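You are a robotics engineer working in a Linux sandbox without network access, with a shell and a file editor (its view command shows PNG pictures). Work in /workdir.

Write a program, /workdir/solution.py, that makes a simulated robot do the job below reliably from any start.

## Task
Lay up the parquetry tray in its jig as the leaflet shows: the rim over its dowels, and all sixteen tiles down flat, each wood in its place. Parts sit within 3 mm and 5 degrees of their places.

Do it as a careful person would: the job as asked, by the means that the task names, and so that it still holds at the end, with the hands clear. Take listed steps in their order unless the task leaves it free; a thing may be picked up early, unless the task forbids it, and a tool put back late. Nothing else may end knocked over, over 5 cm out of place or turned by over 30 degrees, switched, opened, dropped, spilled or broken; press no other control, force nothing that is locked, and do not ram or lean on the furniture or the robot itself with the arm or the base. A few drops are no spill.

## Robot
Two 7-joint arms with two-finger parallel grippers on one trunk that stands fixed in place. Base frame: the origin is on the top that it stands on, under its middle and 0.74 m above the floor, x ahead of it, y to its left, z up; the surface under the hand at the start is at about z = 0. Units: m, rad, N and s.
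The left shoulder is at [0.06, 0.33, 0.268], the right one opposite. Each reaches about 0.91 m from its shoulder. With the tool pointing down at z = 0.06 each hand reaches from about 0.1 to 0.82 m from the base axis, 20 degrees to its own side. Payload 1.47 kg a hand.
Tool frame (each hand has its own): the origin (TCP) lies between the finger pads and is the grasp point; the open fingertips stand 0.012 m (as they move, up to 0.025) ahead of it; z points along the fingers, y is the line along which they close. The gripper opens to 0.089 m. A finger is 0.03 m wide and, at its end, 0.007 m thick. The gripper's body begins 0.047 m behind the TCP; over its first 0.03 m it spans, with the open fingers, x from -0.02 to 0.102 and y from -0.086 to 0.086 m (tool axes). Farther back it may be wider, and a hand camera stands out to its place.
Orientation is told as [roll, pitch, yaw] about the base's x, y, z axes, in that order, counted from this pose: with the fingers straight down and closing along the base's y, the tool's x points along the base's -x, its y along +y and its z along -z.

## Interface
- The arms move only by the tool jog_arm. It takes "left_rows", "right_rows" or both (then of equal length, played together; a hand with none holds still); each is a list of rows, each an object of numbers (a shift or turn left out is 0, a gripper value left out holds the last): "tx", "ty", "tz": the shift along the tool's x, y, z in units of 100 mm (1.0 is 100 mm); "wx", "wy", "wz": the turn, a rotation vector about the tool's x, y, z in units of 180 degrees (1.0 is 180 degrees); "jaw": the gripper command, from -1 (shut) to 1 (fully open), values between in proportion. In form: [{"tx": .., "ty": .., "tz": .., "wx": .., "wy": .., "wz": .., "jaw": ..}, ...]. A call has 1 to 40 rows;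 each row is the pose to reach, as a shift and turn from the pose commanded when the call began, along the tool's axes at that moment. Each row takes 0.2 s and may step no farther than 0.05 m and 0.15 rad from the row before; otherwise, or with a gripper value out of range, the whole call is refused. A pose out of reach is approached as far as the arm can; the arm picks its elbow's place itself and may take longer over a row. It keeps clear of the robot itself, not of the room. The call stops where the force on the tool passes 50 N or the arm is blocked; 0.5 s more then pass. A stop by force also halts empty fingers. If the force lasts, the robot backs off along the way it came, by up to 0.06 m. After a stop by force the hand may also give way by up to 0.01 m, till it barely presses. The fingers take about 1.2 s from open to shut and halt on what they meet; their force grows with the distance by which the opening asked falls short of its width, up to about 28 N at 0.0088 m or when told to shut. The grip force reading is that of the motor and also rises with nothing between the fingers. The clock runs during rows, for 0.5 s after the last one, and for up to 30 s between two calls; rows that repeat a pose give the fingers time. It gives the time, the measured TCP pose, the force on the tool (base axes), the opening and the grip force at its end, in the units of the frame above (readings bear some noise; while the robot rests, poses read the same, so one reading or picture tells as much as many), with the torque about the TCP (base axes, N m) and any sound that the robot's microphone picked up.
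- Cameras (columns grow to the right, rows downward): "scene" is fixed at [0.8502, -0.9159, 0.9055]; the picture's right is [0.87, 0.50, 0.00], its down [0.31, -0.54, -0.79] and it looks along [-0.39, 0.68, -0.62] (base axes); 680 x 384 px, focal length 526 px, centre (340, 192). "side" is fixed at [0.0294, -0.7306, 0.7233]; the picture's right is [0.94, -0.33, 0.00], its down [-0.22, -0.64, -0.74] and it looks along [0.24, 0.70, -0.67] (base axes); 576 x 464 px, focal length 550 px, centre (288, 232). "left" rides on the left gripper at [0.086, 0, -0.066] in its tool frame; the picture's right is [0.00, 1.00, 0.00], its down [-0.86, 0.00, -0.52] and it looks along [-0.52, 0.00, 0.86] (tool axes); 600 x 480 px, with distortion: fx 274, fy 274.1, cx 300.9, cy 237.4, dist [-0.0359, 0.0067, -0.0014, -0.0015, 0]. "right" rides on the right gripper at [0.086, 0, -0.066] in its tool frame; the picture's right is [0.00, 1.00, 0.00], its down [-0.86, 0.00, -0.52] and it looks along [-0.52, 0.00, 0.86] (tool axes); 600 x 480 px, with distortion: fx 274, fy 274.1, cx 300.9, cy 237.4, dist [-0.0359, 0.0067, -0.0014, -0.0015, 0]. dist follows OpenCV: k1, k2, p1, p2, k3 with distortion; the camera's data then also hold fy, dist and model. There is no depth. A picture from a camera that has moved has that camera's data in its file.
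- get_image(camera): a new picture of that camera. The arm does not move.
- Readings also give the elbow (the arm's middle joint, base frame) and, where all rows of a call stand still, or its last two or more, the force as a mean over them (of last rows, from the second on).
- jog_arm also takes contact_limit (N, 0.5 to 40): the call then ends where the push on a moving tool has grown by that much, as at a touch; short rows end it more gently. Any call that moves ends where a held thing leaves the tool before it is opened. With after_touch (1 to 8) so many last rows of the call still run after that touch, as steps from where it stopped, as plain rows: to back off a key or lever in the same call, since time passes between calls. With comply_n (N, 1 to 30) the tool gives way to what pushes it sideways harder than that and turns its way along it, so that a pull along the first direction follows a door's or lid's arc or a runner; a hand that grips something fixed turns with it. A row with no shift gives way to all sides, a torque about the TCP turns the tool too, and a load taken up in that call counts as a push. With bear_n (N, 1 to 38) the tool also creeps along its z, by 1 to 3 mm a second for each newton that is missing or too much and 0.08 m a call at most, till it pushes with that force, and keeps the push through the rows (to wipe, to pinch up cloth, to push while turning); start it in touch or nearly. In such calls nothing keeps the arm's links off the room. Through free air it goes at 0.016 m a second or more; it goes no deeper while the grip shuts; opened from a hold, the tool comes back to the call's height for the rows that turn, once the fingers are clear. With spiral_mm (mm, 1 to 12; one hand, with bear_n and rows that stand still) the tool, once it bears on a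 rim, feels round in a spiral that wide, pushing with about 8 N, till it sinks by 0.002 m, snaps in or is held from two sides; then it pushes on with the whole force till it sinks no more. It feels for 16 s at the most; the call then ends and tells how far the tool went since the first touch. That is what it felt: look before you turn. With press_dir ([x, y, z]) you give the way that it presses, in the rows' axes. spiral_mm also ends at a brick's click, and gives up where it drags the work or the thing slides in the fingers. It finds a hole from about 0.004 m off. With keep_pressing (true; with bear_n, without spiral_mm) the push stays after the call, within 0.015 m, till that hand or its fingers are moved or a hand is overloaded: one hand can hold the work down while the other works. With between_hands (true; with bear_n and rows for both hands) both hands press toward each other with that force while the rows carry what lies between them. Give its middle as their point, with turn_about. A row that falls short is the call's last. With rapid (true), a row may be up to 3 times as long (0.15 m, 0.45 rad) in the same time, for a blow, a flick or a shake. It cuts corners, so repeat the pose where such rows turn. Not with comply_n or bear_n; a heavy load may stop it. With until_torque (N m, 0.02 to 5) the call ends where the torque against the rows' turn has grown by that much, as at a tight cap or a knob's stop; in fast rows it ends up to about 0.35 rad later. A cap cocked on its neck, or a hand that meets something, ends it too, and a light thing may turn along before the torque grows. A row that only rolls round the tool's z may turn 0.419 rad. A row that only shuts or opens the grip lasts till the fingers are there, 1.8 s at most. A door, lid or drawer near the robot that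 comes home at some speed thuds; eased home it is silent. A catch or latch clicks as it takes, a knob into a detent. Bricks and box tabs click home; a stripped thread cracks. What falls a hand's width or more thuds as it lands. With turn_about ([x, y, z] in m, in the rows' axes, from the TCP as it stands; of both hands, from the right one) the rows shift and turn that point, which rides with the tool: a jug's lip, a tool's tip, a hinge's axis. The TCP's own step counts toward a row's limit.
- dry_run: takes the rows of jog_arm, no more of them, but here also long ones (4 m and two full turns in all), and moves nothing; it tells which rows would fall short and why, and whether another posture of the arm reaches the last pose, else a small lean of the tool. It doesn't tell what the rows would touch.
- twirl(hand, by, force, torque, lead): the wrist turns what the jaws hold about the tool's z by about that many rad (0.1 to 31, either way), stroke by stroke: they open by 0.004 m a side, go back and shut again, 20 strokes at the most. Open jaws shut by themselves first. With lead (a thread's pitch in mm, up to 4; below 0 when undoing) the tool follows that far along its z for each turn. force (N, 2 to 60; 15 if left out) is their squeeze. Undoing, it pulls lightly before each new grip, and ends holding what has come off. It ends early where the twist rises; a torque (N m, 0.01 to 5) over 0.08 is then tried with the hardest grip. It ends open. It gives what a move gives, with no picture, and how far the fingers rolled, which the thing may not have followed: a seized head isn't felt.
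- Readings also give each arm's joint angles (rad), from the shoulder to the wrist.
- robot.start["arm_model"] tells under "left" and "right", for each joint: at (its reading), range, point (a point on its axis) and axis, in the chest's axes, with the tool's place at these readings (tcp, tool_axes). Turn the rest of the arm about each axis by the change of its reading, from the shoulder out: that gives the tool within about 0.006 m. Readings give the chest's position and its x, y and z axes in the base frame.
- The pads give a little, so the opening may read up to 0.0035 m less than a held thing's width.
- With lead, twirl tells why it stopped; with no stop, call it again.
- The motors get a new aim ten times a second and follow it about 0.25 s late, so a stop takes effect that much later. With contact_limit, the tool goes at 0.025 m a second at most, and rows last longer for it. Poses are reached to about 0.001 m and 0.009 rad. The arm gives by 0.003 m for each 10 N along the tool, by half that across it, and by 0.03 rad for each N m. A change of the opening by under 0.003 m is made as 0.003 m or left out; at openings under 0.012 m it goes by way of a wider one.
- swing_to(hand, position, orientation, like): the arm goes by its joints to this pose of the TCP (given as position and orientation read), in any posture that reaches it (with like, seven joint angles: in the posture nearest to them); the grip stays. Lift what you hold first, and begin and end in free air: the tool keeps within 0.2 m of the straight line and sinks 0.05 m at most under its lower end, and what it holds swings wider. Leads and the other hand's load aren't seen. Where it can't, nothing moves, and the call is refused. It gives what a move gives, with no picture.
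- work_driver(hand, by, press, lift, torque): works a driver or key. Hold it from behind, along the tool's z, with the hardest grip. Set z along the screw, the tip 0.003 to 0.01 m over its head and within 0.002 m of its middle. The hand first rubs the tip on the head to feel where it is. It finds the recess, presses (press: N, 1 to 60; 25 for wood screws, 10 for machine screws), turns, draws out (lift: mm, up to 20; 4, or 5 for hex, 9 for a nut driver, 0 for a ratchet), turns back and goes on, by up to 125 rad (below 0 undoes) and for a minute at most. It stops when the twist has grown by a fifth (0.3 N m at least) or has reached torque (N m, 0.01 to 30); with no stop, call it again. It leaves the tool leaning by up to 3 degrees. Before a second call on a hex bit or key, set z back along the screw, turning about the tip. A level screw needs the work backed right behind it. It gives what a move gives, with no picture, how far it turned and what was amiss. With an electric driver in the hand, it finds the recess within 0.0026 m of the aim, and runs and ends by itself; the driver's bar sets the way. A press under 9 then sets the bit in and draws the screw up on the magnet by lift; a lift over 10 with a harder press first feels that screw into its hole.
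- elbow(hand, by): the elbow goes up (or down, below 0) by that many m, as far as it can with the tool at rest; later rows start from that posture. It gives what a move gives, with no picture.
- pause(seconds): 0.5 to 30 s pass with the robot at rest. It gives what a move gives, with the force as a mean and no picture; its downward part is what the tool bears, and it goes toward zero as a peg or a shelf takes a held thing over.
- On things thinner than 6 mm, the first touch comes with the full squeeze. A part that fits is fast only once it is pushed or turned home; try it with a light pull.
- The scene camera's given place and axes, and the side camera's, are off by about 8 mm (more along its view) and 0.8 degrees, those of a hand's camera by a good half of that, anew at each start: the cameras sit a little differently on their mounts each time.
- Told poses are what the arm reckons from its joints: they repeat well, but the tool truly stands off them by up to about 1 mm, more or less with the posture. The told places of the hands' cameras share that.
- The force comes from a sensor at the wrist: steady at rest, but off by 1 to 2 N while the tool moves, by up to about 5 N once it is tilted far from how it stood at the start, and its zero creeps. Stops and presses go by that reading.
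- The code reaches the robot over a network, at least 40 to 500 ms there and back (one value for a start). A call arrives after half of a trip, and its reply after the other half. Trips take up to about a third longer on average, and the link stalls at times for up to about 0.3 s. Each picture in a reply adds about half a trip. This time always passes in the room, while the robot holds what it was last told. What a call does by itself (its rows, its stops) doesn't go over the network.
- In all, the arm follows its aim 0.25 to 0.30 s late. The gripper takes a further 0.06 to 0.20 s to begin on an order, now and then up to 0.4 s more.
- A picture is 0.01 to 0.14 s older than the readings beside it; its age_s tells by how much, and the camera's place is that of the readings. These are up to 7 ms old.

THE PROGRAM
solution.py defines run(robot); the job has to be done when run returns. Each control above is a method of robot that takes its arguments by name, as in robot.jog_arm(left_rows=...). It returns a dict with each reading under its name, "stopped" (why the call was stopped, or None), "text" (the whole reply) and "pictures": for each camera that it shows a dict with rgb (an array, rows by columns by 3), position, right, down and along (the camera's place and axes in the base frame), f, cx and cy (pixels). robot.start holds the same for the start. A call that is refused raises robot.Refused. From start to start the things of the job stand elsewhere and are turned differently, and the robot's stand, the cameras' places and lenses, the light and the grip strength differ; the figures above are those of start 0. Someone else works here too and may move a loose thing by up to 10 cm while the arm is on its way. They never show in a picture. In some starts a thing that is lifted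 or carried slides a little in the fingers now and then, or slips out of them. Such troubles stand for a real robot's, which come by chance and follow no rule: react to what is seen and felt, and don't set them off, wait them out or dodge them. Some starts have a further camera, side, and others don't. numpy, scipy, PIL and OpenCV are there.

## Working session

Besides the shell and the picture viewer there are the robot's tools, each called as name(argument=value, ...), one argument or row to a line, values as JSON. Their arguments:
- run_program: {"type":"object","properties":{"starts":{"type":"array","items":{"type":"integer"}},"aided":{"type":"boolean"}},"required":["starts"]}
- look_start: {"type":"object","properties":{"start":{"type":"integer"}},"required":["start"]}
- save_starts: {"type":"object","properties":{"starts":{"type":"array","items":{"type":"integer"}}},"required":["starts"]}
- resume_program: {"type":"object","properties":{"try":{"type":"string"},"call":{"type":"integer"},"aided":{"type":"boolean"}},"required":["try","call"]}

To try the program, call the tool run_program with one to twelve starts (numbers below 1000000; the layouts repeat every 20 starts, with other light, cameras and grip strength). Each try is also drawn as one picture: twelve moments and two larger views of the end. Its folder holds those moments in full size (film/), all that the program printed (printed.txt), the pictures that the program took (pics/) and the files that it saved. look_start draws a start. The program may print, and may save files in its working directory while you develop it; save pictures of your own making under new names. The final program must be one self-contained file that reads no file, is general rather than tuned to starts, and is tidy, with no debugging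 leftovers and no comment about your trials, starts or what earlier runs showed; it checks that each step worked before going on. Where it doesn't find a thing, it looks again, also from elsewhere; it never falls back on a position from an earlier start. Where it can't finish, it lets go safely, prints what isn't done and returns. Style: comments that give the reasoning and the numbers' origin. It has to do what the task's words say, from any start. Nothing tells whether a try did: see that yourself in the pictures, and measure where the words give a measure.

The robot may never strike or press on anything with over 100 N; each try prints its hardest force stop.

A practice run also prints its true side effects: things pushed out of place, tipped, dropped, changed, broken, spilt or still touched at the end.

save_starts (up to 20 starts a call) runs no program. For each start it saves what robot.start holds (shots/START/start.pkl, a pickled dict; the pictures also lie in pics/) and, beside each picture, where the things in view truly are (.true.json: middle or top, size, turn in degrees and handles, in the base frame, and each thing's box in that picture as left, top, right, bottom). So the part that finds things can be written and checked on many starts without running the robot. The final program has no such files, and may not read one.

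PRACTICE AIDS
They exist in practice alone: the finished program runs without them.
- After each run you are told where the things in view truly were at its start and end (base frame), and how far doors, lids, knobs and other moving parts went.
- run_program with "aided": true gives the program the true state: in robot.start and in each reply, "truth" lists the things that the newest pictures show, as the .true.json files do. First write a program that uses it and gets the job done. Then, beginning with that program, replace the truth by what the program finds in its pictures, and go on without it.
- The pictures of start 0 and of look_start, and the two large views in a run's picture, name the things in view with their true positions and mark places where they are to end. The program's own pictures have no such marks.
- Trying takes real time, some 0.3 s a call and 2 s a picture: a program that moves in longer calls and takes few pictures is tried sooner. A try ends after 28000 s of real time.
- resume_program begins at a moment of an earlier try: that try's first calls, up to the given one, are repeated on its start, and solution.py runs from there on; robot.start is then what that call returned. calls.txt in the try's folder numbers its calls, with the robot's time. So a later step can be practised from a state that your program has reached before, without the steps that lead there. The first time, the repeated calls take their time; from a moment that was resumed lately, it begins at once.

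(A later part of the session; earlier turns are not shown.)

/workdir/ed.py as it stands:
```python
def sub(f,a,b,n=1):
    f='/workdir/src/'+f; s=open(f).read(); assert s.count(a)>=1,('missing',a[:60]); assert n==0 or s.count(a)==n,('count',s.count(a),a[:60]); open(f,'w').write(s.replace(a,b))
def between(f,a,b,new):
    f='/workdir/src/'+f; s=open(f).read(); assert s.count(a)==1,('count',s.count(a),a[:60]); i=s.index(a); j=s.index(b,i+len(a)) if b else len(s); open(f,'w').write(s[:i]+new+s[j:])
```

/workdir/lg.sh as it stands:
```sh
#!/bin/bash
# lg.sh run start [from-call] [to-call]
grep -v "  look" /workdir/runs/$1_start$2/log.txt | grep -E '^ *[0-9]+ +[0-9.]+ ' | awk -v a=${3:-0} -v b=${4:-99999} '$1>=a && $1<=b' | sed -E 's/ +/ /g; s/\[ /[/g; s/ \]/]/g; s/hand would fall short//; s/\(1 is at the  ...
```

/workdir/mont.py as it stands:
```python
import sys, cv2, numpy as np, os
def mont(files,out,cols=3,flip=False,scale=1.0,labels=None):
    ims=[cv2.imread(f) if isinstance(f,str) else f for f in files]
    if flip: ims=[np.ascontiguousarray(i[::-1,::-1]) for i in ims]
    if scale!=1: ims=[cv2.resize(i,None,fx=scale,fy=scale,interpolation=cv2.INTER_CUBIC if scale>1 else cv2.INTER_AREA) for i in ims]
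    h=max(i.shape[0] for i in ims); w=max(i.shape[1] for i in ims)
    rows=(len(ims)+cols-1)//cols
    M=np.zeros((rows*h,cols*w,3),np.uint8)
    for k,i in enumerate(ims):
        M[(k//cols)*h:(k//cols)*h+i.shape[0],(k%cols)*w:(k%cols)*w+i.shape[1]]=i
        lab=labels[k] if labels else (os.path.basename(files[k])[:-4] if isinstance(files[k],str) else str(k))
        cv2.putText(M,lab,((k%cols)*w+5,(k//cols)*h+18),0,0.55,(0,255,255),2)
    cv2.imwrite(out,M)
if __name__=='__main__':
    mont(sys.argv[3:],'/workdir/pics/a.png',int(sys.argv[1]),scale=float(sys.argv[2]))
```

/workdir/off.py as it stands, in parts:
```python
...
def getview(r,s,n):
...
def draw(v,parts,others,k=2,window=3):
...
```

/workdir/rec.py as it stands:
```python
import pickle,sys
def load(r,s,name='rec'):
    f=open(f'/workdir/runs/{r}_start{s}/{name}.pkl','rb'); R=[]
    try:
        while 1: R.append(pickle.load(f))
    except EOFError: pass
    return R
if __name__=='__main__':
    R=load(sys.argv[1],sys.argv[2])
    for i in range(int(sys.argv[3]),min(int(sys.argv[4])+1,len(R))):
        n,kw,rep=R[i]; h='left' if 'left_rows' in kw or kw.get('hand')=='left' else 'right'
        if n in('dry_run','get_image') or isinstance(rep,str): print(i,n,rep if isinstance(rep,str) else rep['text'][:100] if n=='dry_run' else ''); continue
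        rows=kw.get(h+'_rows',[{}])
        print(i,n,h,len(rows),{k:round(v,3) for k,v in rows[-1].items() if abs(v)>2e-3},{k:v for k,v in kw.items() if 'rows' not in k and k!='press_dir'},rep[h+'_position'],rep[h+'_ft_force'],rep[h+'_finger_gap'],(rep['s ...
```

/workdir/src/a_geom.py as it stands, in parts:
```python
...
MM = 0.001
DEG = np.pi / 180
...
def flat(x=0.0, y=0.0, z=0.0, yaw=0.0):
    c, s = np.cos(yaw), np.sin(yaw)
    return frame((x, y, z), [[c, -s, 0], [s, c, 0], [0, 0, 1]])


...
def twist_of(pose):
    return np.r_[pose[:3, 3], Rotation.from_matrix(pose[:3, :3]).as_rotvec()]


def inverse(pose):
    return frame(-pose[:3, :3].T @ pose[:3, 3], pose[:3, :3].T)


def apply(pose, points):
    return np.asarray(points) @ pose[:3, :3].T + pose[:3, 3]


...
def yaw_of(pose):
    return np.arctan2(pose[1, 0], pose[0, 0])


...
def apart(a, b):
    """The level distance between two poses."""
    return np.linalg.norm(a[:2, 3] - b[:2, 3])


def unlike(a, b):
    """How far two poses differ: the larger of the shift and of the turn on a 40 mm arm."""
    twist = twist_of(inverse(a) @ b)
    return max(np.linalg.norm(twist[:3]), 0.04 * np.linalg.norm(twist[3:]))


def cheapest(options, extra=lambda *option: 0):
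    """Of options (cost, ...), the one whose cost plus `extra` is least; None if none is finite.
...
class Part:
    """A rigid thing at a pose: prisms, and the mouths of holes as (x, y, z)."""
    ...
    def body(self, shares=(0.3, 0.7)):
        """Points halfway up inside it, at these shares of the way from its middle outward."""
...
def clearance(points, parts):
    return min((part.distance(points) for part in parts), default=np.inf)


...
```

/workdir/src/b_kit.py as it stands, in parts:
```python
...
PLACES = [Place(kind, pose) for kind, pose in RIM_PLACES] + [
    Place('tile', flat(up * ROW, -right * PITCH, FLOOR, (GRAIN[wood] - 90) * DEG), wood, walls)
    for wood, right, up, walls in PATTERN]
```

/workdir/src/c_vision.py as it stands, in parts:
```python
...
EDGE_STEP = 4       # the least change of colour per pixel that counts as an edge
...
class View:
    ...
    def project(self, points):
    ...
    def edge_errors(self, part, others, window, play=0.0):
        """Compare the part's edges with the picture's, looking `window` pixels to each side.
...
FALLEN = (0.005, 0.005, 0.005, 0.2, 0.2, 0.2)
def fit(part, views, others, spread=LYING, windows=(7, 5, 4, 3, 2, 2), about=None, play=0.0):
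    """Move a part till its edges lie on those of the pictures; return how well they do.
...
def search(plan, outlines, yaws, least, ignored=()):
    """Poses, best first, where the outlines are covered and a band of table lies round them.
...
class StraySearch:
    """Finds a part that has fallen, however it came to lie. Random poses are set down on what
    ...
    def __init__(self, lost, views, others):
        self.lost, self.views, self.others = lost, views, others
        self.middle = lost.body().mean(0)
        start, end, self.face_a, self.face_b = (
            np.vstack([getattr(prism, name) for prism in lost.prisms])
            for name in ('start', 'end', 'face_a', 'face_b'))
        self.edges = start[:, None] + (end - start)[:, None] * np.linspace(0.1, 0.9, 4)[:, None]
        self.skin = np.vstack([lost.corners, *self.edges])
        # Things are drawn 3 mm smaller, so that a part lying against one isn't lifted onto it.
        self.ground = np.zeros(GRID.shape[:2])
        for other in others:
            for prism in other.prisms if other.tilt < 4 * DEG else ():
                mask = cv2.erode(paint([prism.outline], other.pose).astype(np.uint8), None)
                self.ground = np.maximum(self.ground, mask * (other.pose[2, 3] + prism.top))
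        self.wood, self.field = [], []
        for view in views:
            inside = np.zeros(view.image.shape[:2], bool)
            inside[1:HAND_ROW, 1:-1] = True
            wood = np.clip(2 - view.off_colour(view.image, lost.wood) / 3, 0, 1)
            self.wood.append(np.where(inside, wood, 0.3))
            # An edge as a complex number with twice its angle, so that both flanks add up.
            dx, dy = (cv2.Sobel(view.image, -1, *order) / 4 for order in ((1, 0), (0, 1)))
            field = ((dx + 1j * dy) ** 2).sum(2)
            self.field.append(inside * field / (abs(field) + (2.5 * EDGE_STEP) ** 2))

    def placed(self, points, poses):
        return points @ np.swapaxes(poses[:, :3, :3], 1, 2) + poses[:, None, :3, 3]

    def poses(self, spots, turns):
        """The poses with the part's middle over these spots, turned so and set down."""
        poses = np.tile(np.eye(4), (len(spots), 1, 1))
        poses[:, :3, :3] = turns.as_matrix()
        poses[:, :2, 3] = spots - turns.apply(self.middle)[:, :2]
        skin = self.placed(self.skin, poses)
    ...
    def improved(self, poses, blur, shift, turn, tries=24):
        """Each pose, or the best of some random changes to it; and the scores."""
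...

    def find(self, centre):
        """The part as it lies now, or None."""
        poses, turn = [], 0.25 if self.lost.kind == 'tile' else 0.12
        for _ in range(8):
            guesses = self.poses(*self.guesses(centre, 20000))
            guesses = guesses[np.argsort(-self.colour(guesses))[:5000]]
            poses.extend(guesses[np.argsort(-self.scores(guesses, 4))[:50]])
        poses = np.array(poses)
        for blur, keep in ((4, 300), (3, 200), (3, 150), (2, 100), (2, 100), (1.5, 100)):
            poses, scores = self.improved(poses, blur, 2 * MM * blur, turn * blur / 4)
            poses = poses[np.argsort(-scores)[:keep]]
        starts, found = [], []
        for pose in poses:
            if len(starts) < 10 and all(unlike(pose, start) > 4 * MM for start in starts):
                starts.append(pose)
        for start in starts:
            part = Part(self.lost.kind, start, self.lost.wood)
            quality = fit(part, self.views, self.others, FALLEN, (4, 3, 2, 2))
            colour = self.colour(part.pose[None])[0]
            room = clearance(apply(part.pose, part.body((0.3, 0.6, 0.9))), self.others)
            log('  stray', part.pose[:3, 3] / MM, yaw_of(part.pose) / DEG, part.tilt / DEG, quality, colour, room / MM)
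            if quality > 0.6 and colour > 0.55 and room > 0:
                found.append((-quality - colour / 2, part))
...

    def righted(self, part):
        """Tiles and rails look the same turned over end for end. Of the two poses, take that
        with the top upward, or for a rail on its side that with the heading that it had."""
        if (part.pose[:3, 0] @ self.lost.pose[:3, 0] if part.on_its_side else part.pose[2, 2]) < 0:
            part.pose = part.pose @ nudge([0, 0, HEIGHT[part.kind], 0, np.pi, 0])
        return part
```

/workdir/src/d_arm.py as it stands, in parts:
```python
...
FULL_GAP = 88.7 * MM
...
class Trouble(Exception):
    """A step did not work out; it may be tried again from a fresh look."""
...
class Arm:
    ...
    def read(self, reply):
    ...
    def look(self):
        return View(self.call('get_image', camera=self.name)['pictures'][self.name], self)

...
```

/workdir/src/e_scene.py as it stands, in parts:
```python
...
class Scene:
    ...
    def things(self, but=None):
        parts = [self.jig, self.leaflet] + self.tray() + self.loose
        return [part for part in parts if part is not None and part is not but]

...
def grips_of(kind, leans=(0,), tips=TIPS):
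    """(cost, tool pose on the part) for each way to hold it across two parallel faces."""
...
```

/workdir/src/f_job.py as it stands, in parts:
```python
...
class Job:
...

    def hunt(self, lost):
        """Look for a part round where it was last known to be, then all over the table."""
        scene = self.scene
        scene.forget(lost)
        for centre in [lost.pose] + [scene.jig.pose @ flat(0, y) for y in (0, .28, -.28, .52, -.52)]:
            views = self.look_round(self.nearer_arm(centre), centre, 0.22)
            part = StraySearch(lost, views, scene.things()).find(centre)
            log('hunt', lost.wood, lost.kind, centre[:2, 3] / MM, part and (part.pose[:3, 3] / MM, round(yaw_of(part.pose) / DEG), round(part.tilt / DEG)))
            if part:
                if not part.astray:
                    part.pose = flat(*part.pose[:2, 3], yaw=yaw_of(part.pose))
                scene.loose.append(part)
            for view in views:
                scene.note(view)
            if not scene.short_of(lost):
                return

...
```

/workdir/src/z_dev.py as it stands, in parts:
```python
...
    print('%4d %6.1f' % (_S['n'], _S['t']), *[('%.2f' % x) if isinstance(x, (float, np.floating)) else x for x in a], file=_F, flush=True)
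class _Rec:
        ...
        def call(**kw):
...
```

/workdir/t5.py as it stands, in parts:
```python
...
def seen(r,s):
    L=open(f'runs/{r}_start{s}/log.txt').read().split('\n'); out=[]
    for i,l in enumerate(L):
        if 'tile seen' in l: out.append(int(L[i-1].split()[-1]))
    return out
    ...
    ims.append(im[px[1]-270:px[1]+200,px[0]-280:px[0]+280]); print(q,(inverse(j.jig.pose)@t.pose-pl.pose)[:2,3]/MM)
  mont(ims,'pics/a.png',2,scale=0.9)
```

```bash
            if quality < 0.5 or view.wood_of(tile, scene.tray()) != place.wood:
                raise Trouble('the tile is not to be seen in its place')
        shift, turn = place.misfit(pose)
        if shift > 4.5 * MM or turn > 4.5 * DEG:
            raise Trouble('the tile does not go home')
        # A tile that has others all round may stick on its way down, which pictures hardly show.
        if place.enclosed and self.touch(tile, limit=10)[1] > 1.5 * MM:
            raise Trouble('the tile does not lie flat')

    def fallen_home(self, place):
        """A part that has fallen flat on the tray's floor, no farther off than on its way in."""
        for part in self.scene.like(place):
            pose = inverse(self.scene.jig.pose) @ part.pose
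            shift, turn = place.misfit(pose)
            if (abs(pose[2, 3] - FLOOR) < 2.5 * MM and part.tilt < 4 * DEG and turn < 10 * DEG
                    and shift < apart(place.entry, place.pose) + 3.5 * MM):
                return part
        return None

    def lay(self, place, attempt):
        log('==', place)
        # Such a part is finished off where it lies; if that fails, it is taken out again.
        part = self.fallen_home(place) if attempt % 2 else None
        if part:
            self.handled = part
            self.scene.forget(part)
            arm = self.nearer_arm(part.pose)
            pose = inverse(self.scene.jig.pose) @ part.pose
            pose = flat(*pose[:2, 3], FLOOR, yaw_of(pose))
        else:
            arm, goal = self.fetch(place)
            view, well_held = self.carry(arm, goal)
            if not well_held:
                raise Trouble('it does not sit in the fingers as it should')
            if place.kind == 'tile':
                self.insert(arm, place, goal)
            else:
                self.seat_rim(arm, place, view)
            pose = place.release
        if place.kind == 'tile':
            self.settle(arm, place, pose)
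        self.scene.laid.append(place)
        self.handled = None

    def review(self):
        """Look at the finished tray from three sides; return the places that are amiss."""
        scene, amiss = self.scene, []
        views, tray = self.look_round(self.nearer_arm(scene.jig.pose), scene.jig.pose, 0.17), scene.tray()
        for place, part in zip(scene.laid, tray):
            quality = fit(part, views, tray, windows=(4, 3, 2, 2))
            shift, turn = place.misfit(inverse(scene.jig.pose) @ part.pose)
            woods = [view.wood_of(part, tray) for view in views]
            log('review', PLACES.index(place), quality, (inverse(scene.jig.pose) @ part.pose - place.pose)[:2, 3] / MM, shift / MM, turn / DEG, woods if part.kind == 'tile' else '')
            if (quality < 0.4 or shift > 3 * MM or turn > 5 * DEG
                    or (part.kind == 'tile' and part.wood not in woods)):
                amiss.append(place)
        return amiss

    # ---- carrying on after trouble

    def withdraw(self):
        """Put back whatever is held, and take both arms home."""
        for arm in self.arms:
            if arm.held and any(other.held for other in self.arms if other is not arm):
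                arm.let_go(FULL_GAP / 2)
        for arm in sorted(self.arms, key=lambda arm: bool(arm.held)):
            if arm.held:
                self.put_down(arm, arm.held.spot)
            try:
                self.park(arm)
            except Trouble:
                # Above the leaflet's ridge, the arm may find its own way by its joints.
                arm.jog(arm.rise(0.35) or [arm.aim])
                arm.swing_home()

    def persist(self, step):
        """Try a step, given the attempt's number, till it works."""
        for attempt in range(ATTEMPTS):
            try:
                if attempt:
                    self.withdraw()
                    if self.handled:
                        self.hunt(self.handled)
                        self.handled = None
                return step(attempt)
            except Trouble as trouble:
                log('TROUBLE', trouble)
                if attempt == ATTEMPTS - 1:
                    raise

    def let_go_safely(self):
        """Withdraw; if a part cannot be put back, set it down on whatever is below."""
        try:
            self.withdraw()
        except Trouble:
            for arm in self.arms:
                if arm.held:
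                    arm.feel(shifted(arm.aim, z=-arm.held.part.pose[2, 3]))
                    arm.let_go(arm.held.opening)
                    arm.follow(arm.rise())


def run(robot):
    job, amiss = Job(robot), []
    try:
        job.persist(lambda attempt: job.survey())
        for place in PLACES[len(job.scene.laid):]:
            job.persist(functools.partial(job.lay, place))
        amiss = job.persist(lambda attempt: job.review())
    except Trouble as trouble:
        print('Stopped:', trouble)
    try:
        job.let_go_safely()
    except Trouble as trouble:
        print('The hands could not be cleared:', trouble)
    for place in PLACES:
        if place not in job.scene.laid:
            print('Not laid:', place)
    for place in amiss:
        print('Laid, but not seen within 3 mm and 5 degrees of its place:', place)
E
git mv 2>/dev/null; rm src/e_job.py
python3 - <<'E'
from ed import *
sub('b_kit.py','''        self.gaps = []  ''','''        self.enclosed = kind == 'tile' and all(walls[degrees] is ENCLOSED for degrees in walls)
        self.gaps = []  ''')
sub('z_dev.py','def log(*a):\n','def log(*a, start=None):\n    if start is not None: log.start = start; return\n')
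sub('z_dev.py',"j = _S['job'];","j = _S['job'].scene;")
sub('z_dev.py',"laid={PLACES.index(k): p for k, p in j.laid.items()}","laid={PLACES.index(k): k.pose for k in j.laid}, held=a.held and (a.held.part.kind, a.held.grip), handled=_S['job'].handled and (_S['job'].handled.kind, _S['job'].handled.pose, _S['job'].handled.wood)")
between('z_dev.py','def held_truth',None,'')
E
cat > build.sh <<'E'
#!/bin/bash
cd /workdir; cat src/a_geom.py src/b_kit.py src/c_vision.py src/d_arm.py src/e_scene.py src/f_job.py $@ src/z_dev.py > solution.py; python3 -m py_compile solution.py && wc -l solution.py
E
./build.sh; python3 -m pyflakes solution.py 2>&1 | head
python3 - <<'E'
s=open('/workdir/off.py').read()
s=s.replace("j=Job.__new__(Job)","j=Scene()").replace("j.laid={PLACES[k]:p for k,p in sn['laid'].items()}; j.loose=[Part(*x) for x in sn['loose']]; j.bare=np.zeros(GRID.shape[:2],bool); j.wanted=None","j.laid=[PLACES[k] for k in sn['laid']]; j.loose=[Part(k,p,w or 'oak') for k,p,w in sn['loose']]; j.sn=sn\n    if 'bare' in sn: j.bare=np.unpackbits(sn['bare']).reshape(j.bare.shape).astype(bool)")
s=s.replace("def log(*a): pass","def log(*a,**k): pass")
open('/workdir/off.py','w').write(s)
s=open('/workdir/mkres.py').read()
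i=s.index("def _prepare"); j=s.index("''')",i)
s=s[:i]+'''def _survey(self):
    sc = self.scene
    for a in self.arms: a.mount, a.table = _ST['arms'][a.name]; a.parked = apart(a.pose, a.home()) < 0.01
    sc.jig = Part('jig', _ST['jig']); sc.leaflet = None if _ST['leaflet'] is None else Part('leaflet', _ST['leaflet'])
    sc.laid = [PLACES[k] for k in _ST['laid']]; sc.loose = [Part(k, p, w or 'oak') for k, p, w in _ST['loose']]
    for p in sc.loose: p.range, p.score = 0.3, 0.8
    if 'bare' in _ST: sc.bare = np.unpackbits(_ST['bare']).reshape(sc.bare.shape).astype(bool)
Job.survey = _survey
'''+s[j:]
open('/workdir/mkres.py','w').write(s)
E
```

```text
1875 solution.py
python3.13: No module named pyflakes
```

```bash
cd /workdir; wc -l src/[a-f]*.py; cat > t10.py <<'E'
from off import *
import off
def L(*a,**k): print(*[('%.2f' % x) if isinstance(x, (float, np.floating)) else x for x in a])
off.log=L
for r,s,ns,kind,wood,at in (('013','7',(-1,-2),'rail','oak',(0.345,-0.077,80)),('014','8',(-1,-2),'tile','walnut',(0.331,-0.163,0))):
    V=[getview(r,s,n) for n in ns]; sc=V[0][0]; views=[v for _,v in V]
    lost=Part(kind,flat(at[0],at[1],0.06,at[2]*DEG),wood); t=time.time()
    p=StraySearch(lost,views,sc.things()).find(lost.pose); print(r,s,time.time()-t,p and (p.pose[:3,3],p.pose[:3,:3]))
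    if p: globals().setdefault('ims',[]).extend(draw(v,[p],sc.things(),1) for v in views)
mont(ims,'pics/a.png',2,scale=1)
E
python3 t10.py
```

```text
  232 src/a_geom.py
  136 src/b_kit.py
  403 src/c_vision.py
  262 src/d_arm.py
  313 src/e_scene.py
  486 src/f_job.py
 1832 total
  stray [468.13 -94.51  10.19] 85.81 93.91 0.70 1.00 13.69
  stray [467.78 -94.43   9.71] 85.90 90.42 0.81 1.00 13.93
  stray [468.2  -94.52  10.03] 85.85 93.82 0.69 1.00 13.83
  stray [468.11 -94.4   10.29] 86.04 93.97 0.75 1.00 13.96
  stray [468.13 -94.54  10.35] 85.72 94.17 0.72 1.00 13.54
  stray [468.17 -94.43  10.22] 86.01 93.90 0.72 1.00 14.00
  stray [467.76 -94.37   9.73] 86.02 90.27 0.80 1.00 14.09
  stray [467.52 -94.44   9.74] 85.77 89.67 0.77 1.00 13.60
  stray [468.06 -94.34  10.43] 86.03 94.05 0.81 1.00 13.90
  stray [468.05 -94.48  10.47] 85.68 94.19 0.72 1.00 13.40
013 7 2.319098949432373 (array([ 0.47, -0.09,  0.01]), array([[ 0.07,  0.01, -1.  ],
       [ 1.  ,  0.01,  0.07],
       [ 0.01, -1.  , -0.01]]))
  stray [ 242.97 -161.97   27.89] -59.62 2.60 0.59 1.00 0.23
  stray [ 243.75 -164.57   30.83] 119.98 4.97 0.59 1.00 0.94
  stray [ 243.97 -163.68   30.63] 119.87 2.03 0.63 1.00 1.15
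  stray [ 243.96 -163.78   30.64] -59.88 1.22 0.63 1.00 1.18
  stray [ 243.69 -164.65   31.03] 119.96 5.65 0.58 1.00 0.91
  stray [ 243.88 -163.56   29.98] -60.84 1.98 0.61 1.00 0.60
  stray [ 244.17 -164.96   30.67] -60.49 3.76 0.79 1.00 0.38
  stray [ 243.3  -164.26   29.4 ] -56.75 17.74 0.69 1.00 -2.81
  stray [375.3  -87.73  24.26] -58.92 3.73 0.62 1.00 -2.63
  stray [288.14 -85.37  19.77] 118.24 7.77 0.96 1.00 -6.70
014 8 2.2147600650787354 (array([ 0.24, -0.16,  0.03]), array([[ 0.49,  0.87,  0.05],
       [-0.87,  0.49,  0.04],
       [ 0.01, -0.07,  1.  ]]))
```

View /workdir/pics/a.png

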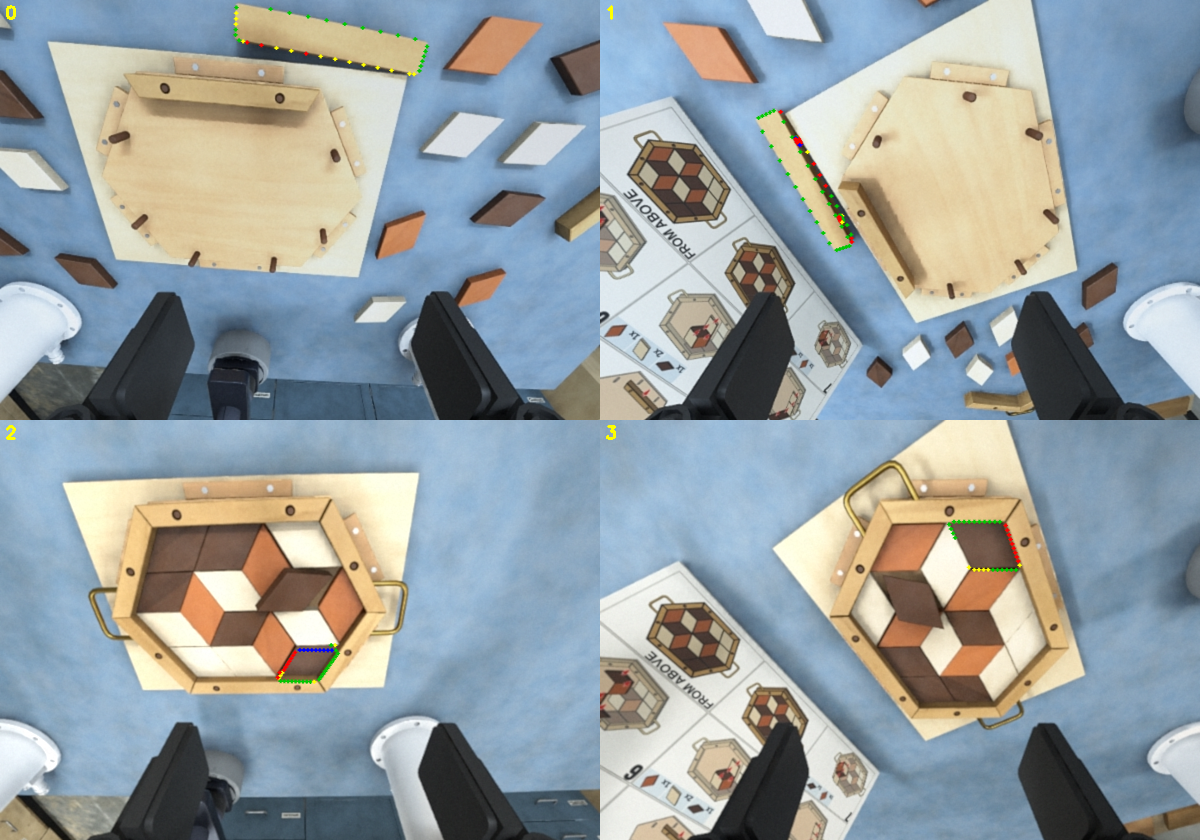

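```bash
cd /workdir; cat > e3.py <<'E'
from ed import *
sub('c_vision.py','''            field = ((dx + 1j * dy) ** 2).sum(2)
            self.field.append(inside * field / (abs(field) + (2.5 * EDGE_STEP) ** 2))
''','''            field = ((dx + 1j * dy) ** 2).sum(2)
            field *= inside / (abs(field) + (2.5 * EDGE_STEP) ** 2)
            # The upper edges of what is known to be there are no evidence.
            known = np.zeros(field.shape, np.uint8)
            for other in others:
                for prism in other.prisms if other.kind != 'leaflet' else ():
                    top = np.c_[prism.outline, np.full(len(prism.outline), prism.top)]
                    pixels = view.project(apply(other.pose, top))
                    cv2.polylines(known, [np.round(pixels).astype(np.int32)], True, 1, 6)
            self.field.append(field * (1 - known))
''')
between('c_vision.py','    def find(self, centre):','    def righted(','''    def find(self, centre, likely=()):
        """The part as it lies now, or None. The `likely` poses are tried in any case."""
        poses, turn = [], 0.3 if self.lost.kind == 'tile' else 0.12
        for _ in range(16):
            guesses = self.poses(*self.guesses(centre, 20000))
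            guesses = guesses[np.argsort(-self.colour(guesses))[:5000]]
            poses.extend(guesses[np.argsort(-self.scores(guesses, 4))[:30]])
        poses = np.array(poses)
        for blur, keep in ((4, 400), (3, 300), (3, 200), (2, 150), (2, 150), (1.5, 150)):
            poses, scores = self.improved(poses, blur, 2 * MM * blur, turn * blur / 4)
            poses = poses[np.argsort(-scores)[:keep]]
        # The best few of each cluster are fitted to the edges.
        starts, found = [], []
        for pose in poses:
            if len(starts) < 15 and sum(apart(pose, start) < 15 * MM for start in starts) < 4:
                starts.append(pose)
        for start in starts + list(likely):
            part = Part(self.lost.kind, start, self.lost.wood)
            quality = fit(part, self.views, self.others, FALLEN, (4, 3, 2, 2))
            colour = self.colour(part.pose[None])[0]
            room = clearance(apply(part.pose, np.vstack([self.skin, part.body()])), self.others)
            log('  stray', part.pose[:3, 3] / MM, yaw_of(part.pose) / DEG, part.tilt / DEG, quality, colour, room / MM)
            if quality > 0.55 and colour > 0.55 and room > -3.5 * MM:
                found.append((-quality - colour / 2, part))
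        return self.righted(cheapest(found)[1]) if found else None

''')
sub('f_job.py','''    def hunt(self, lost):
        """Look for a part round where it was last known to be, then all over the table."""
        scene = self.scene
''','''    def hunt(self, lost):
        """Look for a part round where it was last known to be, then all over the table."""
        scene = self.scene
        homes = [scene.jig.pose @ pose for place in PLACES[len(scene.laid):][:1]
                 for pose in (place.pose, place.entry)]
''')
sub('f_job.py','.find(centre)','.find(centre, homes)')
E
python3 e3.py; ./build.sh; python3 t10.py | tail -22
```

```text
1886 solution.py
  stray [467.78 -94.5    9.75] 85.76 90.52 0.78 1.00 1.25
  stray [443.33 -83.86   6.93] 85.89 84.42 0.69 1.00 2.66
  stray [443.52 -83.68   6.48] 85.84 83.61 0.69 1.00 2.76
  stray [443.37 -83.83   6.8 ] 85.87 84.29 0.69 1.00 2.68
  stray [443.37 -83.73   6.75] 85.86 84.26 0.67 1.00 2.67
  stray [ 466.35 -116.6     9.02] 85.89 90.93 0.59 1.00 4.07
  stray [471.25 -67.28  13.75] 85.78 114.40 0.38 0.88 3.05
  stray [ 467.88 -114.83   20.71] 85.77 113.50 0.30 1.00 6.47
  stray [ 441.5  -104.44   13.9 ] 86.41 85.72 0.45 1.00 3.22
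  stray [452.15 -93.68  31.03] 85.75 178.37 0.47 1.00 2.62
  stray [441.62 -92.8   25.91] 85.75 84.87 0.66 1.00 7.57
  stray [452.7  -93.73  30.46] 85.84 177.38 0.48 1.00 2.85
013 7 3.7576706409454346 (array([ 0.47, -0.09,  0.01]), array([[ 0.07,  0.01, -1.  ],
       [ 1.  ,  0.01,  0.07],
       [ 0.01, -1.  , -0.01]]))
  stray [ 333.47 -148.9    29.  ] -69.38 19.50 0.84 1.00 0.54
  stray [ 333.35 -148.71   28.87] -69.37 19.61 0.86 1.00 0.43
  stray [ 333.52 -148.81   29.04] -69.41 19.89 0.82 1.00 0.56
  stray [ 333.46 -148.86   28.97] 110.57 19.63 0.84 1.00 0.51
014 8 3.4249725341796875 (array([ 0.33, -0.15,  0.03]), array([[ 0.34,  0.93, -0.14],
       [-0.91,  0.29, -0.3 ],
       [-0.24,  0.23,  0.94]]))
```

```bash
cd /workdir; cat > t11.py <<'E'
from off import *
import re
out=collections.defaultdict(list)
for r,s in [('014',x) for x in '91358']:
    L=open(f'runs/{r}_start{s}/log.txt').read().split('\n'); row=[]
    for i,l in enumerate(L):
        if ' PIC ' in l and i+1<len(L) and 'in hand' in L[i+1]:
            sc,v=getview(r,s,int(l.split()[-1]))
            if v.tool[2,2]>-0.99: continue
            kind='tile' if v.arm.gap>0.03 else 'rail' if len(sc.laid)<2 else 'end'
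            best=[]
            for c,g in grips_of(kind):
                p=Part(kind,v.tool@inverse(g)); e=v.edge_errors(p,(),6); best.append((np.sum((e[3]>0)&(abs(e[2])<3))/len(e[2]),g))
            g=max(best,key=lambda b:b[0])[1]; res=[]
            for play in (0.7,):
                p=Part(kind,v.tool@inverse(g)); g0=p.pose
                q=fit(p,[v],(),(3*MM,.3*MM,3*MM,.01,.1,5e-3),(8,6,4,3,2,2),v.tool,play*p.prisms[0].rounding)
                sl=np.linalg.norm(apply(p.pose,p.corners)-apply(g0,p.corners),axis=1).max()/MM
                res.append('%s%.2f/%.1f'%(kind[0],q,sl))
            row.append(' '.join(res))
    print(s,' '.join(row))
E
python3 t11.py
```

```text
9 r1.00/0.5 r0.95/1.0 e1.00/0.5 e0.92/0.6 t0.98/0.9 t0.91/1.2 t0.91/1.4 t0.79/2.0 t0.95/2.3 t0.90/1.0 t0.85/1.3 t0.90/2.5 t0.82/2.9 t0.97/1.3 t0.88/0.8 t0.91/0.5 t0.91/0.6 t0.90/0.8 t0.98/1.7 t0.98/0.7
1 r1.00/1.6 r0.97/1.2 e0.98/1.0 e1.00/1.2 t1.00/1.0 t0.93/0.9 t0.93/1.0 t0.95/2.3 t0.95/0.6 t0.90/1.5 t0.95/1.4 t1.00/0.6 t0.91/2.2 t0.82/1.9 t0.90/0.9 t0.84/1.4 t0.91/1.1 t0.93/1.1
3 r0.43/5.8 r0.99/0.9 e0.96/0.6 e0.94/0.6 t0.91/0.7 t0.85/1.4 t0.93/1.2 t0.89/1.6 t0.95/1.9 t0.90/0.9 t0.97/1.2 t0.97/3.1 t0.93/0.3 t0.97/1.2 t1.00/1.2 t0.91/1.0 t0.92/0.9 t0.95/1.2
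5 r0.98/1.1 r1.00/1.3 e0.90/0.8 e0.73/2.5 t0.93/1.5 t1.00/0.9 t0.79/0.9 t0.93/1.1 t0.95/0.7
8 r0.95/1.0 r1.00/0.9 e0.96/0.7 e0.96/0.9 t0.50/2.8 t0.93/6.3 t0.88/1.9 t0.91/1.6 t0.95/0.9 t0.88/1.0 t0.90/1.3 t0.90/3.5 t0.89/1.3 t0.90/0.9 t1.00/0.9 t0.95/0.7 t0.97/0.6 t0.92/1.2 t1.00/1.2
```

```bash
cd /workdir; cat > t11.py <<'E'
from off import *
import re
D=[]
for r,s in [('014',x) for x in '91358']+[('013','8')]:
    L=open(f'runs/{r}_start{s}/log.txt').read().split('\n')
    for i,l in enumerate(L):
        if ' PIC ' in l and i+1<len(L) and 'in hand' in L[i+1]:
            sc,v=getview(r,s,int(l.split()[-1]))
            if v.tool[2,2]>-0.99 or v.arm.gap<0.03: continue
            best=[]
            for c,g in grips_of('tile'):
                p=Part('tile',v.tool@inverse(g)); q=fit(p,[v],(),(3*MM,.3*MM,3*MM,.01,.1,5e-3),(8,6,4,3,2,2),v.tool); best.append((q-0.02*unlike(p.pose,v.tool@inverse(g))/MM,g))
            D.append((s,v,max(best,key=lambda b:b[0])[1]))
def ev(v,g,play,sp):
    p=Part('tile',v.tool@inverse(g)); g0=p.pose
    q=fit(p,[v],(),sp,(8,6,4,3,2,2),v.tool,play*MM)
    return q,np.linalg.norm(apply(p.pose,p.corners)-apply(g0,p.corners),axis=1).max()/MM,twist_of(inverse(v.tool)@p.pose@g)[[0,2,4]]/MM
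for play,sp in ((0,(3*MM,.3*MM,3*MM,.01,.1,5e-3)),(0.7,(3*MM,.3*MM,3*MM,.01,.1,5e-3)),(0.7,(2*MM,.3*MM,1*MM,.01,.05,5e-3)),(1.0,(2*MM,.3*MM,1*MM,.01,.05,5e-3)),(1.3,(2*MM,.3*MM,1*MM,.01,.05,5e-3))):
    A=[ev(v,g,play,sp) for s,v,g in D if s!='8']; B=[ev(v,g,play,sp) for s,v,g in D if s=='8']
    print(play,'q min %.2f'%min(a[0] for a in A),'slide',np.percentile([a[1] for a in A],[50,90,100]),'sd',np.std([a[2] for a in A],0),' | '.join('%.2f %.1f %s'%(b[0],b[1],b[2].round(1)) for k,b in enumerate(B) if k in (0,1,7)),'rest max %.1f'%max(b[1] for k,b in enumerate(B[:15]) if k not in(0,1,7)))
E
python3 t11.py; grep -A0 "truth" runs/014_start8/log.txt | sed -n '5,7p;12p'
```

```text
0 q min 0.72 slide [2.02 3.03 4.75] sd [ 0.52  1.1  23.41] 0.93 5.4 [  2.1   1.9 -73.7] | 0.95 6.2 [ -1.5   1.1 107.5] | 0.80 5.6 [ -0.8   4.4 -30.2] rest max 3.5
0.7 q min 0.79 slide [1.17 2.21 3.13] sd [ 0.51  0.71 12.83] 0.93 4.4 [  1.5   1.8 -51.4] | 0.93 6.3 [-1.6  2.1 86.9] | 0.90 3.5 [-0.8  3.3 -2.6] rest max 1.9
0.7 q min 0.79 slide [1.01 1.36 1.76] sd [0.5  0.45 8.53] 0.93 4.0 [  1.4   1.6 -44.7] | 0.95 6.1 [-1.5  1.6 93.9] | 0.78 2.5 [ 0.1  1.9 14.7] rest max 1.6
1.0 q min 0.70 slide [0.95 1.4  1.76] sd [0.5  0.44 9.14] 0.93 4.0 [  1.4   1.6 -43.5] | 0.95 6.1 [-1.5  1.6 93.5] | 0.71 2.5 [ 0.   1.5 27.1] rest max 1.5
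1.3 q min 0.70 slide [0.95 1.4  1.76] sd [0.5  0.44 9.08] 0.93 4.0 [  1.4   1.6 -44.1] | 0.95 6.1 [-1.5  1.6 93.8] | 0.71 2.5 [ 0.   1.4 27.6] rest max 1.5
  74  181.4 truth []
--
  89  213.9 truth []
--
```

```bash
cd /workdir; cat > e4.py <<'E'
from ed import *
between('f_job.py','        view, gripped = arm.look(), part.pose','    def put_down','''        view, gripped, windows = arm.look(), part.pose, (8, 6, 4, 3, 2, 2)
        # Between the pads a part can only slide in their plane. From so near, light and shade
        # on its chamfers feign slides of up to 2 mm, so only larger ones are believed.
        quality = fit(part, [view], (), (2 * MM, 0.3 * MM, 1 * MM, 0.01, 0.05, 5e-3), windows,
                      arm.pose, 0.7 * part.prisms[0].rounding)
        slide = np.linalg.norm(apply(part.pose - gripped, part.corners), axis=1).max()
        log('in hand', quality, slide / MM, twist_of(inverse(arm.pose) @ part.pose @ grip)[[0, 2, 4]] / MM)
        if slide > 2.3 * MM or quality < 0.7:
            quality = fit(part, [view], (), (3 * MM, 0.3 * MM, 3 * MM, 0.01, 0.1, 5e-3),
                          (11,) + windows, arm.pose)
            log('SLID', quality, twist_of(inverse(arm.pose) @ part.pose @ grip)[[0, 2, 4]] / MM)
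        else:
            part.pose = gripped
            if part.kind != 'tile':     # it was seen from farther off before it was gripped
                fit(part, [view], (), (2 * MM, 0.3 * MM, 0.1 * MM, 1e-3, 1e-3, 5e-3), windows,
                    arm.pose)
        if quality > 0.6:
            arm.held = arm.held._replace(grip=inverse(part.pose) @ arm.pose)
        return view, quality > 0.6

''')
E
python3 e4.py; ./build.sh
cat > src/x_drop.py <<'E'

# ---- dev: injected drops
_DROP = dict(rng=np.random.default_rng(int(__import__('time').time() * 1000) % 2**31), armed=False, done=set())
_follow = Arm.follow; _carry = Job.carry
def _carry2(self, arm, goal):
    k = len(self.scene.laid)
    _DROP['armed'] = k not in _DROP['done'] and _DROP['rng'].random() < (DROP_RIM if k < 4 else DROP_TILE)
    _DROP['done'].add(k)
    try: return _carry(self, arm, goal)
    finally: _DROP['armed'] = False
def _follow2(self, poses, gap=None):
    if not (_DROP['armed'] and self.held and len(poses) > 3): return _follow(self, poses, gap)
    rng = _DROP['rng']; poses = poses[:40]
    k = int(np.clip(len(poses) - rng.integers(0, 6), 2, len(poses)))
    poses = (poses + [poses[-1]] * 2)[:k + 2]
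    rows = self.rows(poses)
    for row in rows[self.name + '_rows'][k - 1:]: row['jaw'] = float(2 * (self.held.width + 0.008) / FULL_GAP - 1)
    self.read(self.call('jog_arm', **rows)); self.aim, self.readings, self.parked, self.held = self.pose, 1, False, None
    raise Trouble('INJECTED DROP')
Job.carry, Arm.follow = _carry2, _follow2
DROP_RIM, DROP_TILE = 0.7, 0.5
E
cat > tl.sh <<'E'
#!/bin/bash
# one line per placement
./lg.sh $1 $2 $3 $4 | grep -vE " PIC |calibrated| review | stray |gripped${H:+|in hand}" | sed -E 's/^ ?([0-9]+) [0-9.]+ == (.)[a-z]* (.)[a-z]+ at (\(.*\)).*/@\1 \2\3\4/; s/^ ?[0-9]+ [0-9.]+ //; s/hover (.)[a-z]+ [a-z]+ \[([-0-9]+)[.0-9]* ([-0-9]+)[.0-9]*\] (.).* ([0-9]+)\.[0-9]+$/\1[\2 \3]\4\5/; s/in hand ([0-9.]+) ([0-9]+\.[0-9]).*/h\1 \2/; s/down (T|F)[a-z]+ \[[^ ]+ [^ ]+ ([^ ]+)\].*/d\1\2/; s/close (T|F)[a-z]+ ([0-9]+)\.00 ([-0-9]+\.[0-9]).*/c\1\2:\3/; s/pushed (T|F)[a-z]+ ([^ ]+).*/p\1\2/; s/touch ([^ ]+).*/t\1/; s/(tile|rim) seen/S/; s/ (maple|walnut|cherry)$//; s/STOPPED stopped in row [0-9]+ \([a-z]+ hand\): (.{0,22}).*/STOP \1/' | paste -sd' ' | sed 's/ \?@/\n/g; s/  */ /g'
E
cat > sm.py <<'E'
# sm.py RUN : one summary line per start
import sys,glob,re
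for d in sorted(glob.glob(f'/workdir/runs/{sys.argv[1]}_start*'),key=lambda d:int(d.split('start')[-1])):
    L=open(d+'/log.txt').read().split('\n'); s=d.split('start')[-1]
    R=[re.search(r'review (\d+) ([\d.]+) \[.*\] ([\d.]+) ([\d.]+)',l) for l in L]; R=[tuple(map(float,m.groups())) for m in R if m]
    ev=[]; k=-1; last=None
    for l in L:
        m=re.match(r' *(\d+) +([\d.]+) (.*)',l)
        if not m:
            if 'Error' in l: ev.append(l[:90])
            continue
        t=m[3]; end=m[1]+'/'+m[2]
        if t.startswith('=='):
            if t!=last: k+=1
            last=t
        if t.startswith('TROUBLE'): ev.append(f'{k}@{m[1]}:'+re.sub(r'stopped in row \d+ ','',t[8:])[:38])
        elif t.startswith(('drag','SLID','spiral','REFUSED')): ev.append(f'{k}:'+t.split()[0])
    w=max(R,key=lambda r:r[2]) if R else None
    print(s,end,'places',k+1,('worst %.1f(#%d) turn %.1f q %.2f'%(w[2],w[0],max(r[3] for r in R),min(r[1] for r in R))) if R else 'NO REVIEW',ev)
E
```

```text
1891 solution.py
```

run_program(
  starts=[3,14,7,8],
)

```text
start 3: the program ran to its end; ended at 2083 s after 969 calls; force stops 0; side effects: none; picture: runs/016_start3/film.png
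truly, at the start (base frame, m): rim rail middle [0.491, -0.015, 0.013], turned -85.0 degrees; rim end middle [0.31, -0.594, 0.013], turned -99.0 degrees; rim rail middle [0.486, -0.21, 0.013], turned -90.0 degrees; rim end middle [0.347, 0.401, 0.013], turned 109.0 degrees; maple tile middle [0.48, 0.137, 0.007], turned -99.0 degrees; maple tile middle [0.386, -0.342, 0.007], turned -61.0 degrees; maple tile middle [0.386, 0.234, 0.007], turned -120.0 degrees; maple tile middle [0.163, -0.327, 0.007], turned -87.0 degrees; maple tile middle [0.313, 0.127, 0.007], turned -109.0 degrees; maple tile middle [0.385, -0.439, 0.007], turned -62.0 degrees; walnut tile middle [0.121, 0.124, 0.007], turned -94.0 degrees; walnut tile middle [0.508, 0.246, 0.007], turned -117.0 degrees; walnut tile middle [0.16, 0.247, 0.007], turned -106.0 degrees; walnut tile middle [0.312, -0.464, 0.007], turned -73.0 degrees; walnut tile middle [0.54, -0.41, 0.007], turned -80.0 degrees; walnut tile middle [0.386, 0.142, 0.007], turned -119.0 degrees
truly, at the end (base frame, m): rim rail middle [0.214, -0.099, 0.032], turned -90.0 degrees; rim end middle [0.31, 0.021, 0.032], turned 90.0 degrees; rim rail middle [0.406, -0.099, 0.032], turned 90.0 degrees; rim end middle [0.31, -0.22, 0.032], turned -90.0 degrees; maple tile middle [0.288, -0.011, 0.026], turned -120.0 degrees; maple tile middle [0.376, -0.162, 0.026], turned 60.0 degrees; maple tile middle [0.244, -0.037, 0.026], turned 60.0 degrees; maple tile middle [0.287, -0.161, 0.026], turned 60.0 degrees; maple tile middle [0.244, -0.086, 0.026], turned -120.0 degrees; maple tile middle [0.332, -0.085, 0.026], turned 58.0 degrees; walnut tile middle [0.244, -0.161, 0.026], turned 120.0 degrees; walnut tile middle [0.331, -0.011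, 0.026], turned 120.0 degrees; walnut tile middle [0.33, -0.159, 0.026], turned -62.0 degrees; walnut tile middle [0.376, -0.086, 0.026], turned -60.0 degrees; walnut tile middle [0.287, -0.084, 0.026], turned -60.0 degrees; walnut tile middle [0.375, -0.036, 0.026], turned -60.0 degrees
Stopped: there is nothing under the fingers
Not laid: walnut tile at (22, -62) mm in the jig

start 14: the program ran to its end; ended at 482 s after 257 calls; force stops 0; side effects: none; picture: runs/016_start14/film.png
truly, at the start (base frame, m): rim rail middle [0.414, 0.332, 0.013], turned -92.0 degrees; rim end middle [0.341, -0.246, 0.013], turned -122.0 degrees; rim rail middle [0.424, 0.146, 0.013], turned -104.0 degrees; rim end middle [0.21, 0.749, 0.013], turned 101.0 degrees; maple tile middle [0.415, 0.492, 0.007], turned -121.0 degrees; maple tile middle [0.336, 0.008, 0.007], turned -61.0 degrees; maple tile middle [0.336, 0.584, 0.007], turned -120.0 degrees; maple tile middle [0.117, 0.034, 0.007], turned -22.0 degrees; maple tile middle [0.257, 0.484, 0.007], turned -117.0 degrees; maple tile middle [0.336, -0.084, 0.007], turned -57.0 degrees; walnut tile middle [0.102, 0.464, 0.007], turned -132.0 degrees; walnut tile middle [0.434, 0.626, 0.007], turned -88.0 degrees; walnut tile middle [0.143, 0.615, 0.007], turned -109.0 degrees; walnut tile middle [0.257, -0.084, 0.007], turned -62.0 degrees; walnut tile middle [0.415, -0.084, 0.007], turned -62.0 degrees; walnut tile middle [0.336, 0.492, 0.007], turned -119.0 degrees
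truly, at the end (base frame, m): rim rail middle [0.356, 0.25, 0.032], turned 90.0 degrees; rim end middle [0.26, 0.129, 0.032], turned -90.0 degrees; rim rail middle [0.164, 0.25, 0.032], turned -90.0 degrees; rim end middle [0.261, 0.37, 0.032], turned 90.0 degrees; maple tile middle [0.415, 0.492, 0.007], turned -121.0 degrees; maple tile middle [0.332, 0.016, 0.007], turned -85.0 degrees; maple tile middle [0.332, 0.575, 0.007], turned -144.0 degrees; maple tile middle [0.117, 0.034, 0.007], turned -22.0 degrees; maple tile middle [0.249, 0.473, 0.007], turned -148.0 degrees; maple tile middle [0.336, -0.084, 0.007], turned -57.0 degrees; walnut tile middle [0.102, 0.464, 0.007], turned -132.0 degrees; walnut tile middle [0.434, 0.626, 0.007], turned -88.0 degrees; walnut tile middle [0.143, 0.615, 0.007], turned -109.0 degrees; walnut tile middle [0.257, -0.084, 0.007], turned -62.0 degrees; walnut tile middle [0.415, -0.084, 0.007], turned -62.0 degrees; walnut tile middle [0.336, 0.492, 0.007], turned -119.0 degrees
Stopped: the fingers did not close on it
Not laid: maple tile at (-65, 62) mm in the jig
Not laid: maple tile at (-22, 88) mm in the jig
Not laid: walnut tile at (22, 88) mm in the jig
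Not laid: walnut tile at (65, 62) mm in the jig
Not laid: maple tile at (-65, 12) mm in the jig
Not laid: cherry tile at (0, 50) mm in the jig
Not laid: walnut tile at (-22, 12) mm in the jig
Not laid: maple tile at (22, 12) mm in the jig
Not laid: walnut tile at (65, 12) mm in the jig
Not laid: cherry tile at (43, -25) mm in the jig
Not laid: cherry tile at (-43, -25) mm in the jig
Not laid: walnut tile at (-65, -62) mm in the jig
Not laid: maple tile at (65, -62) mm in the jig
Not laid: cherry tile at (0, -100) mm in the jig
Not laid: maple tile at (-22, -62) mm in the jig
Not laid: walnut tile at (22, -62) mm in the jig

start 7: the program ran to its end; ended at 806 s after 520 calls; force stops 0; side effects: none; picture: runs/016_start7/film.png
truly, at the start (base frame, m): rim rail middle [0.465, 0.08, 0.013], turned -93.0 degrees; rim end middle [0.381, -0.459, 0.013], turned -90.0 degrees; rim rail middle [0.486, -0.11, 0.013], turned -90.0 degrees; rim end middle [0.335, 0.466, 0.013], turned 84.0 degrees; maple tile middle [0.465, 0.242, 0.007], turned -121.0 degrees; maple tile middle [0.386, -0.242, 0.007], turned -61.0 degrees; maple tile middle [0.379, 0.339, 0.007], turned -102.0 degrees; maple tile middle [0.124, -0.215, 0.007], turned -54.0 degrees; maple tile middle [0.307, 0.242, 0.007], turned -120.0 degrees; maple tile middle [0.386, -0.334, 0.007], turned -57.0 degrees; walnut tile middle [0.158, 0.219, 0.007], turned -126.0 degrees; walnut tile middle [0.551, 0.266, 0.007], turned -112.0 degrees; walnut tile middle [0.2, 0.336, 0.007], turned -113.0 degrees; walnut tile middle [0.307, -0.334, 0.007], turned -62.0 degrees; walnut tile middle [0.46, -0.35, 0.007], turned -95.0 degrees; walnut tile middle [0.386, 0.242, 0.007], turned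 -119.0 degrees
truly, at the end (base frame, m): rim rail middle [0.406, 0.0, 0.032], turned 90.0 degrees; rim end middle [0.31, -0.121, 0.032], turned -90.0 degrees; rim rail middle [0.214, 0.0, 0.032], turned -90.0 degrees; rim end middle [0.31, 0.12, 0.032], turned 90.0 degrees; maple tile middle [0.332, 0.014, 0.026], turned -120.0 degrees; maple tile middle [0.245, 0.063, 0.026], turned -120.0 degrees; maple tile middle [0.376, -0.063, 0.026], turned -119.0 degrees; maple tile middle [0.288, -0.063, 0.026], turned -120.0 degrees; maple tile middle [0.244, 0.013, 0.026], turned -120.0 degrees; maple tile middle [0.289, 0.088, 0.026], turned 60.0 degrees; walnut tile middle [0.331, -0.063, 0.026], turned -60.0 degrees; walnut tile middle [0.287, 0.015, 0.026], turned 120.0 degrees; walnut tile middle [0.244, -0.062, 0.026], turned 120.0 degrees; walnut tile middle [0.375, 0.063, 0.026], turned -60.0 degrees; walnut tile middle [0.332, 0.088, 0.026], turned -60.0 degrees; walnut tile middle [0.375, 0.013, 0.026], turned -60.0 degrees

start 8: the program ran to its end; ended at 1010 s after 496 calls; force stops 0; side effects: none; picture: runs/016_start8/film.png
truly, at the start (base frame, m): rim rail middle [0.476, -0.003, 0.013], turned -92.0 degrees; rim end middle [0.238, -0.566, 0.013], turned -84.0 degrees; rim rail middle [0.481, -0.207, 0.013], turned -89.0 degrees; rim end middle [0.294, 0.356, 0.013], turned 83.0 degrees; maple tile middle [0.465, 0.142, 0.007], turned -121.0 degrees; maple tile middle [0.386, -0.342, 0.007], turned -61.0 degrees; maple tile middle [0.386, 0.234, 0.007], turned -120.0 degrees; maple tile middle [0.194, -0.34, 0.007], turned -70.0 degrees; maple tile middle [0.307, 0.129, 0.007], turned -112.0 degrees; maple tile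 middle [0.386, -0.434, 0.007], turned -57.0 degrees; walnut tile middle [0.184, 0.111, 0.007], turned -141.0 degrees; walnut tile middle [0.484, 0.248, 0.007], turned -120.0 degrees; walnut tile middle [0.156, 0.229, 0.007], turned -116.0 degrees; walnut tile middle [0.307, -0.434, 0.007], turned -62.0 degrees; walnut tile middle [0.475, -0.449, 0.007], turned -53.0 degrees; walnut tile middle [0.386, 0.142, 0.007], turned -119.0 degrees
truly, at the end (base frame, m): rim rail middle [0.406, -0.101, 0.032], turned 90.0 degrees; rim end middle [0.31, 0.019, 0.032], turned 90.0 degrees; rim rail middle [0.214, -0.1, 0.032], turned -91.0 degrees; rim end middle [0.31, -0.222, 0.032], turned -90.0 degrees; maple tile middle [0.245, -0.038, 0.026], turned 59.0 degrees; maple tile middle [0.376, -0.163, 0.026], turned 61.0 degrees; maple tile middle [0.245, -0.088, 0.026], turned -121.0 degrees; maple tile middle [0.288, -0.164, 0.026], turned 60.0 degrees; maple tile middle [0.289, -0.013, 0.026], turned -120.0 degrees; maple tile middle [0.332, -0.087, 0.026], turned 60.0 degrees; walnut tile middle [0.288, -0.087, 0.026], turned -60.0 degrees; walnut tile middle [0.332, -0.013, 0.026], turned 120.0 degrees; walnut tile middle [0.332, -0.163, 0.026], turned -60.0 degrees; walnut tile middle [0.244, -0.163, 0.026], turned 119.0 degrees; walnut tile middle [0.375, -0.088, 0.026], turned -60.0 degrees; walnut tile middle [0.375, -0.038, 0.026], turned -60.0 degrees
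```

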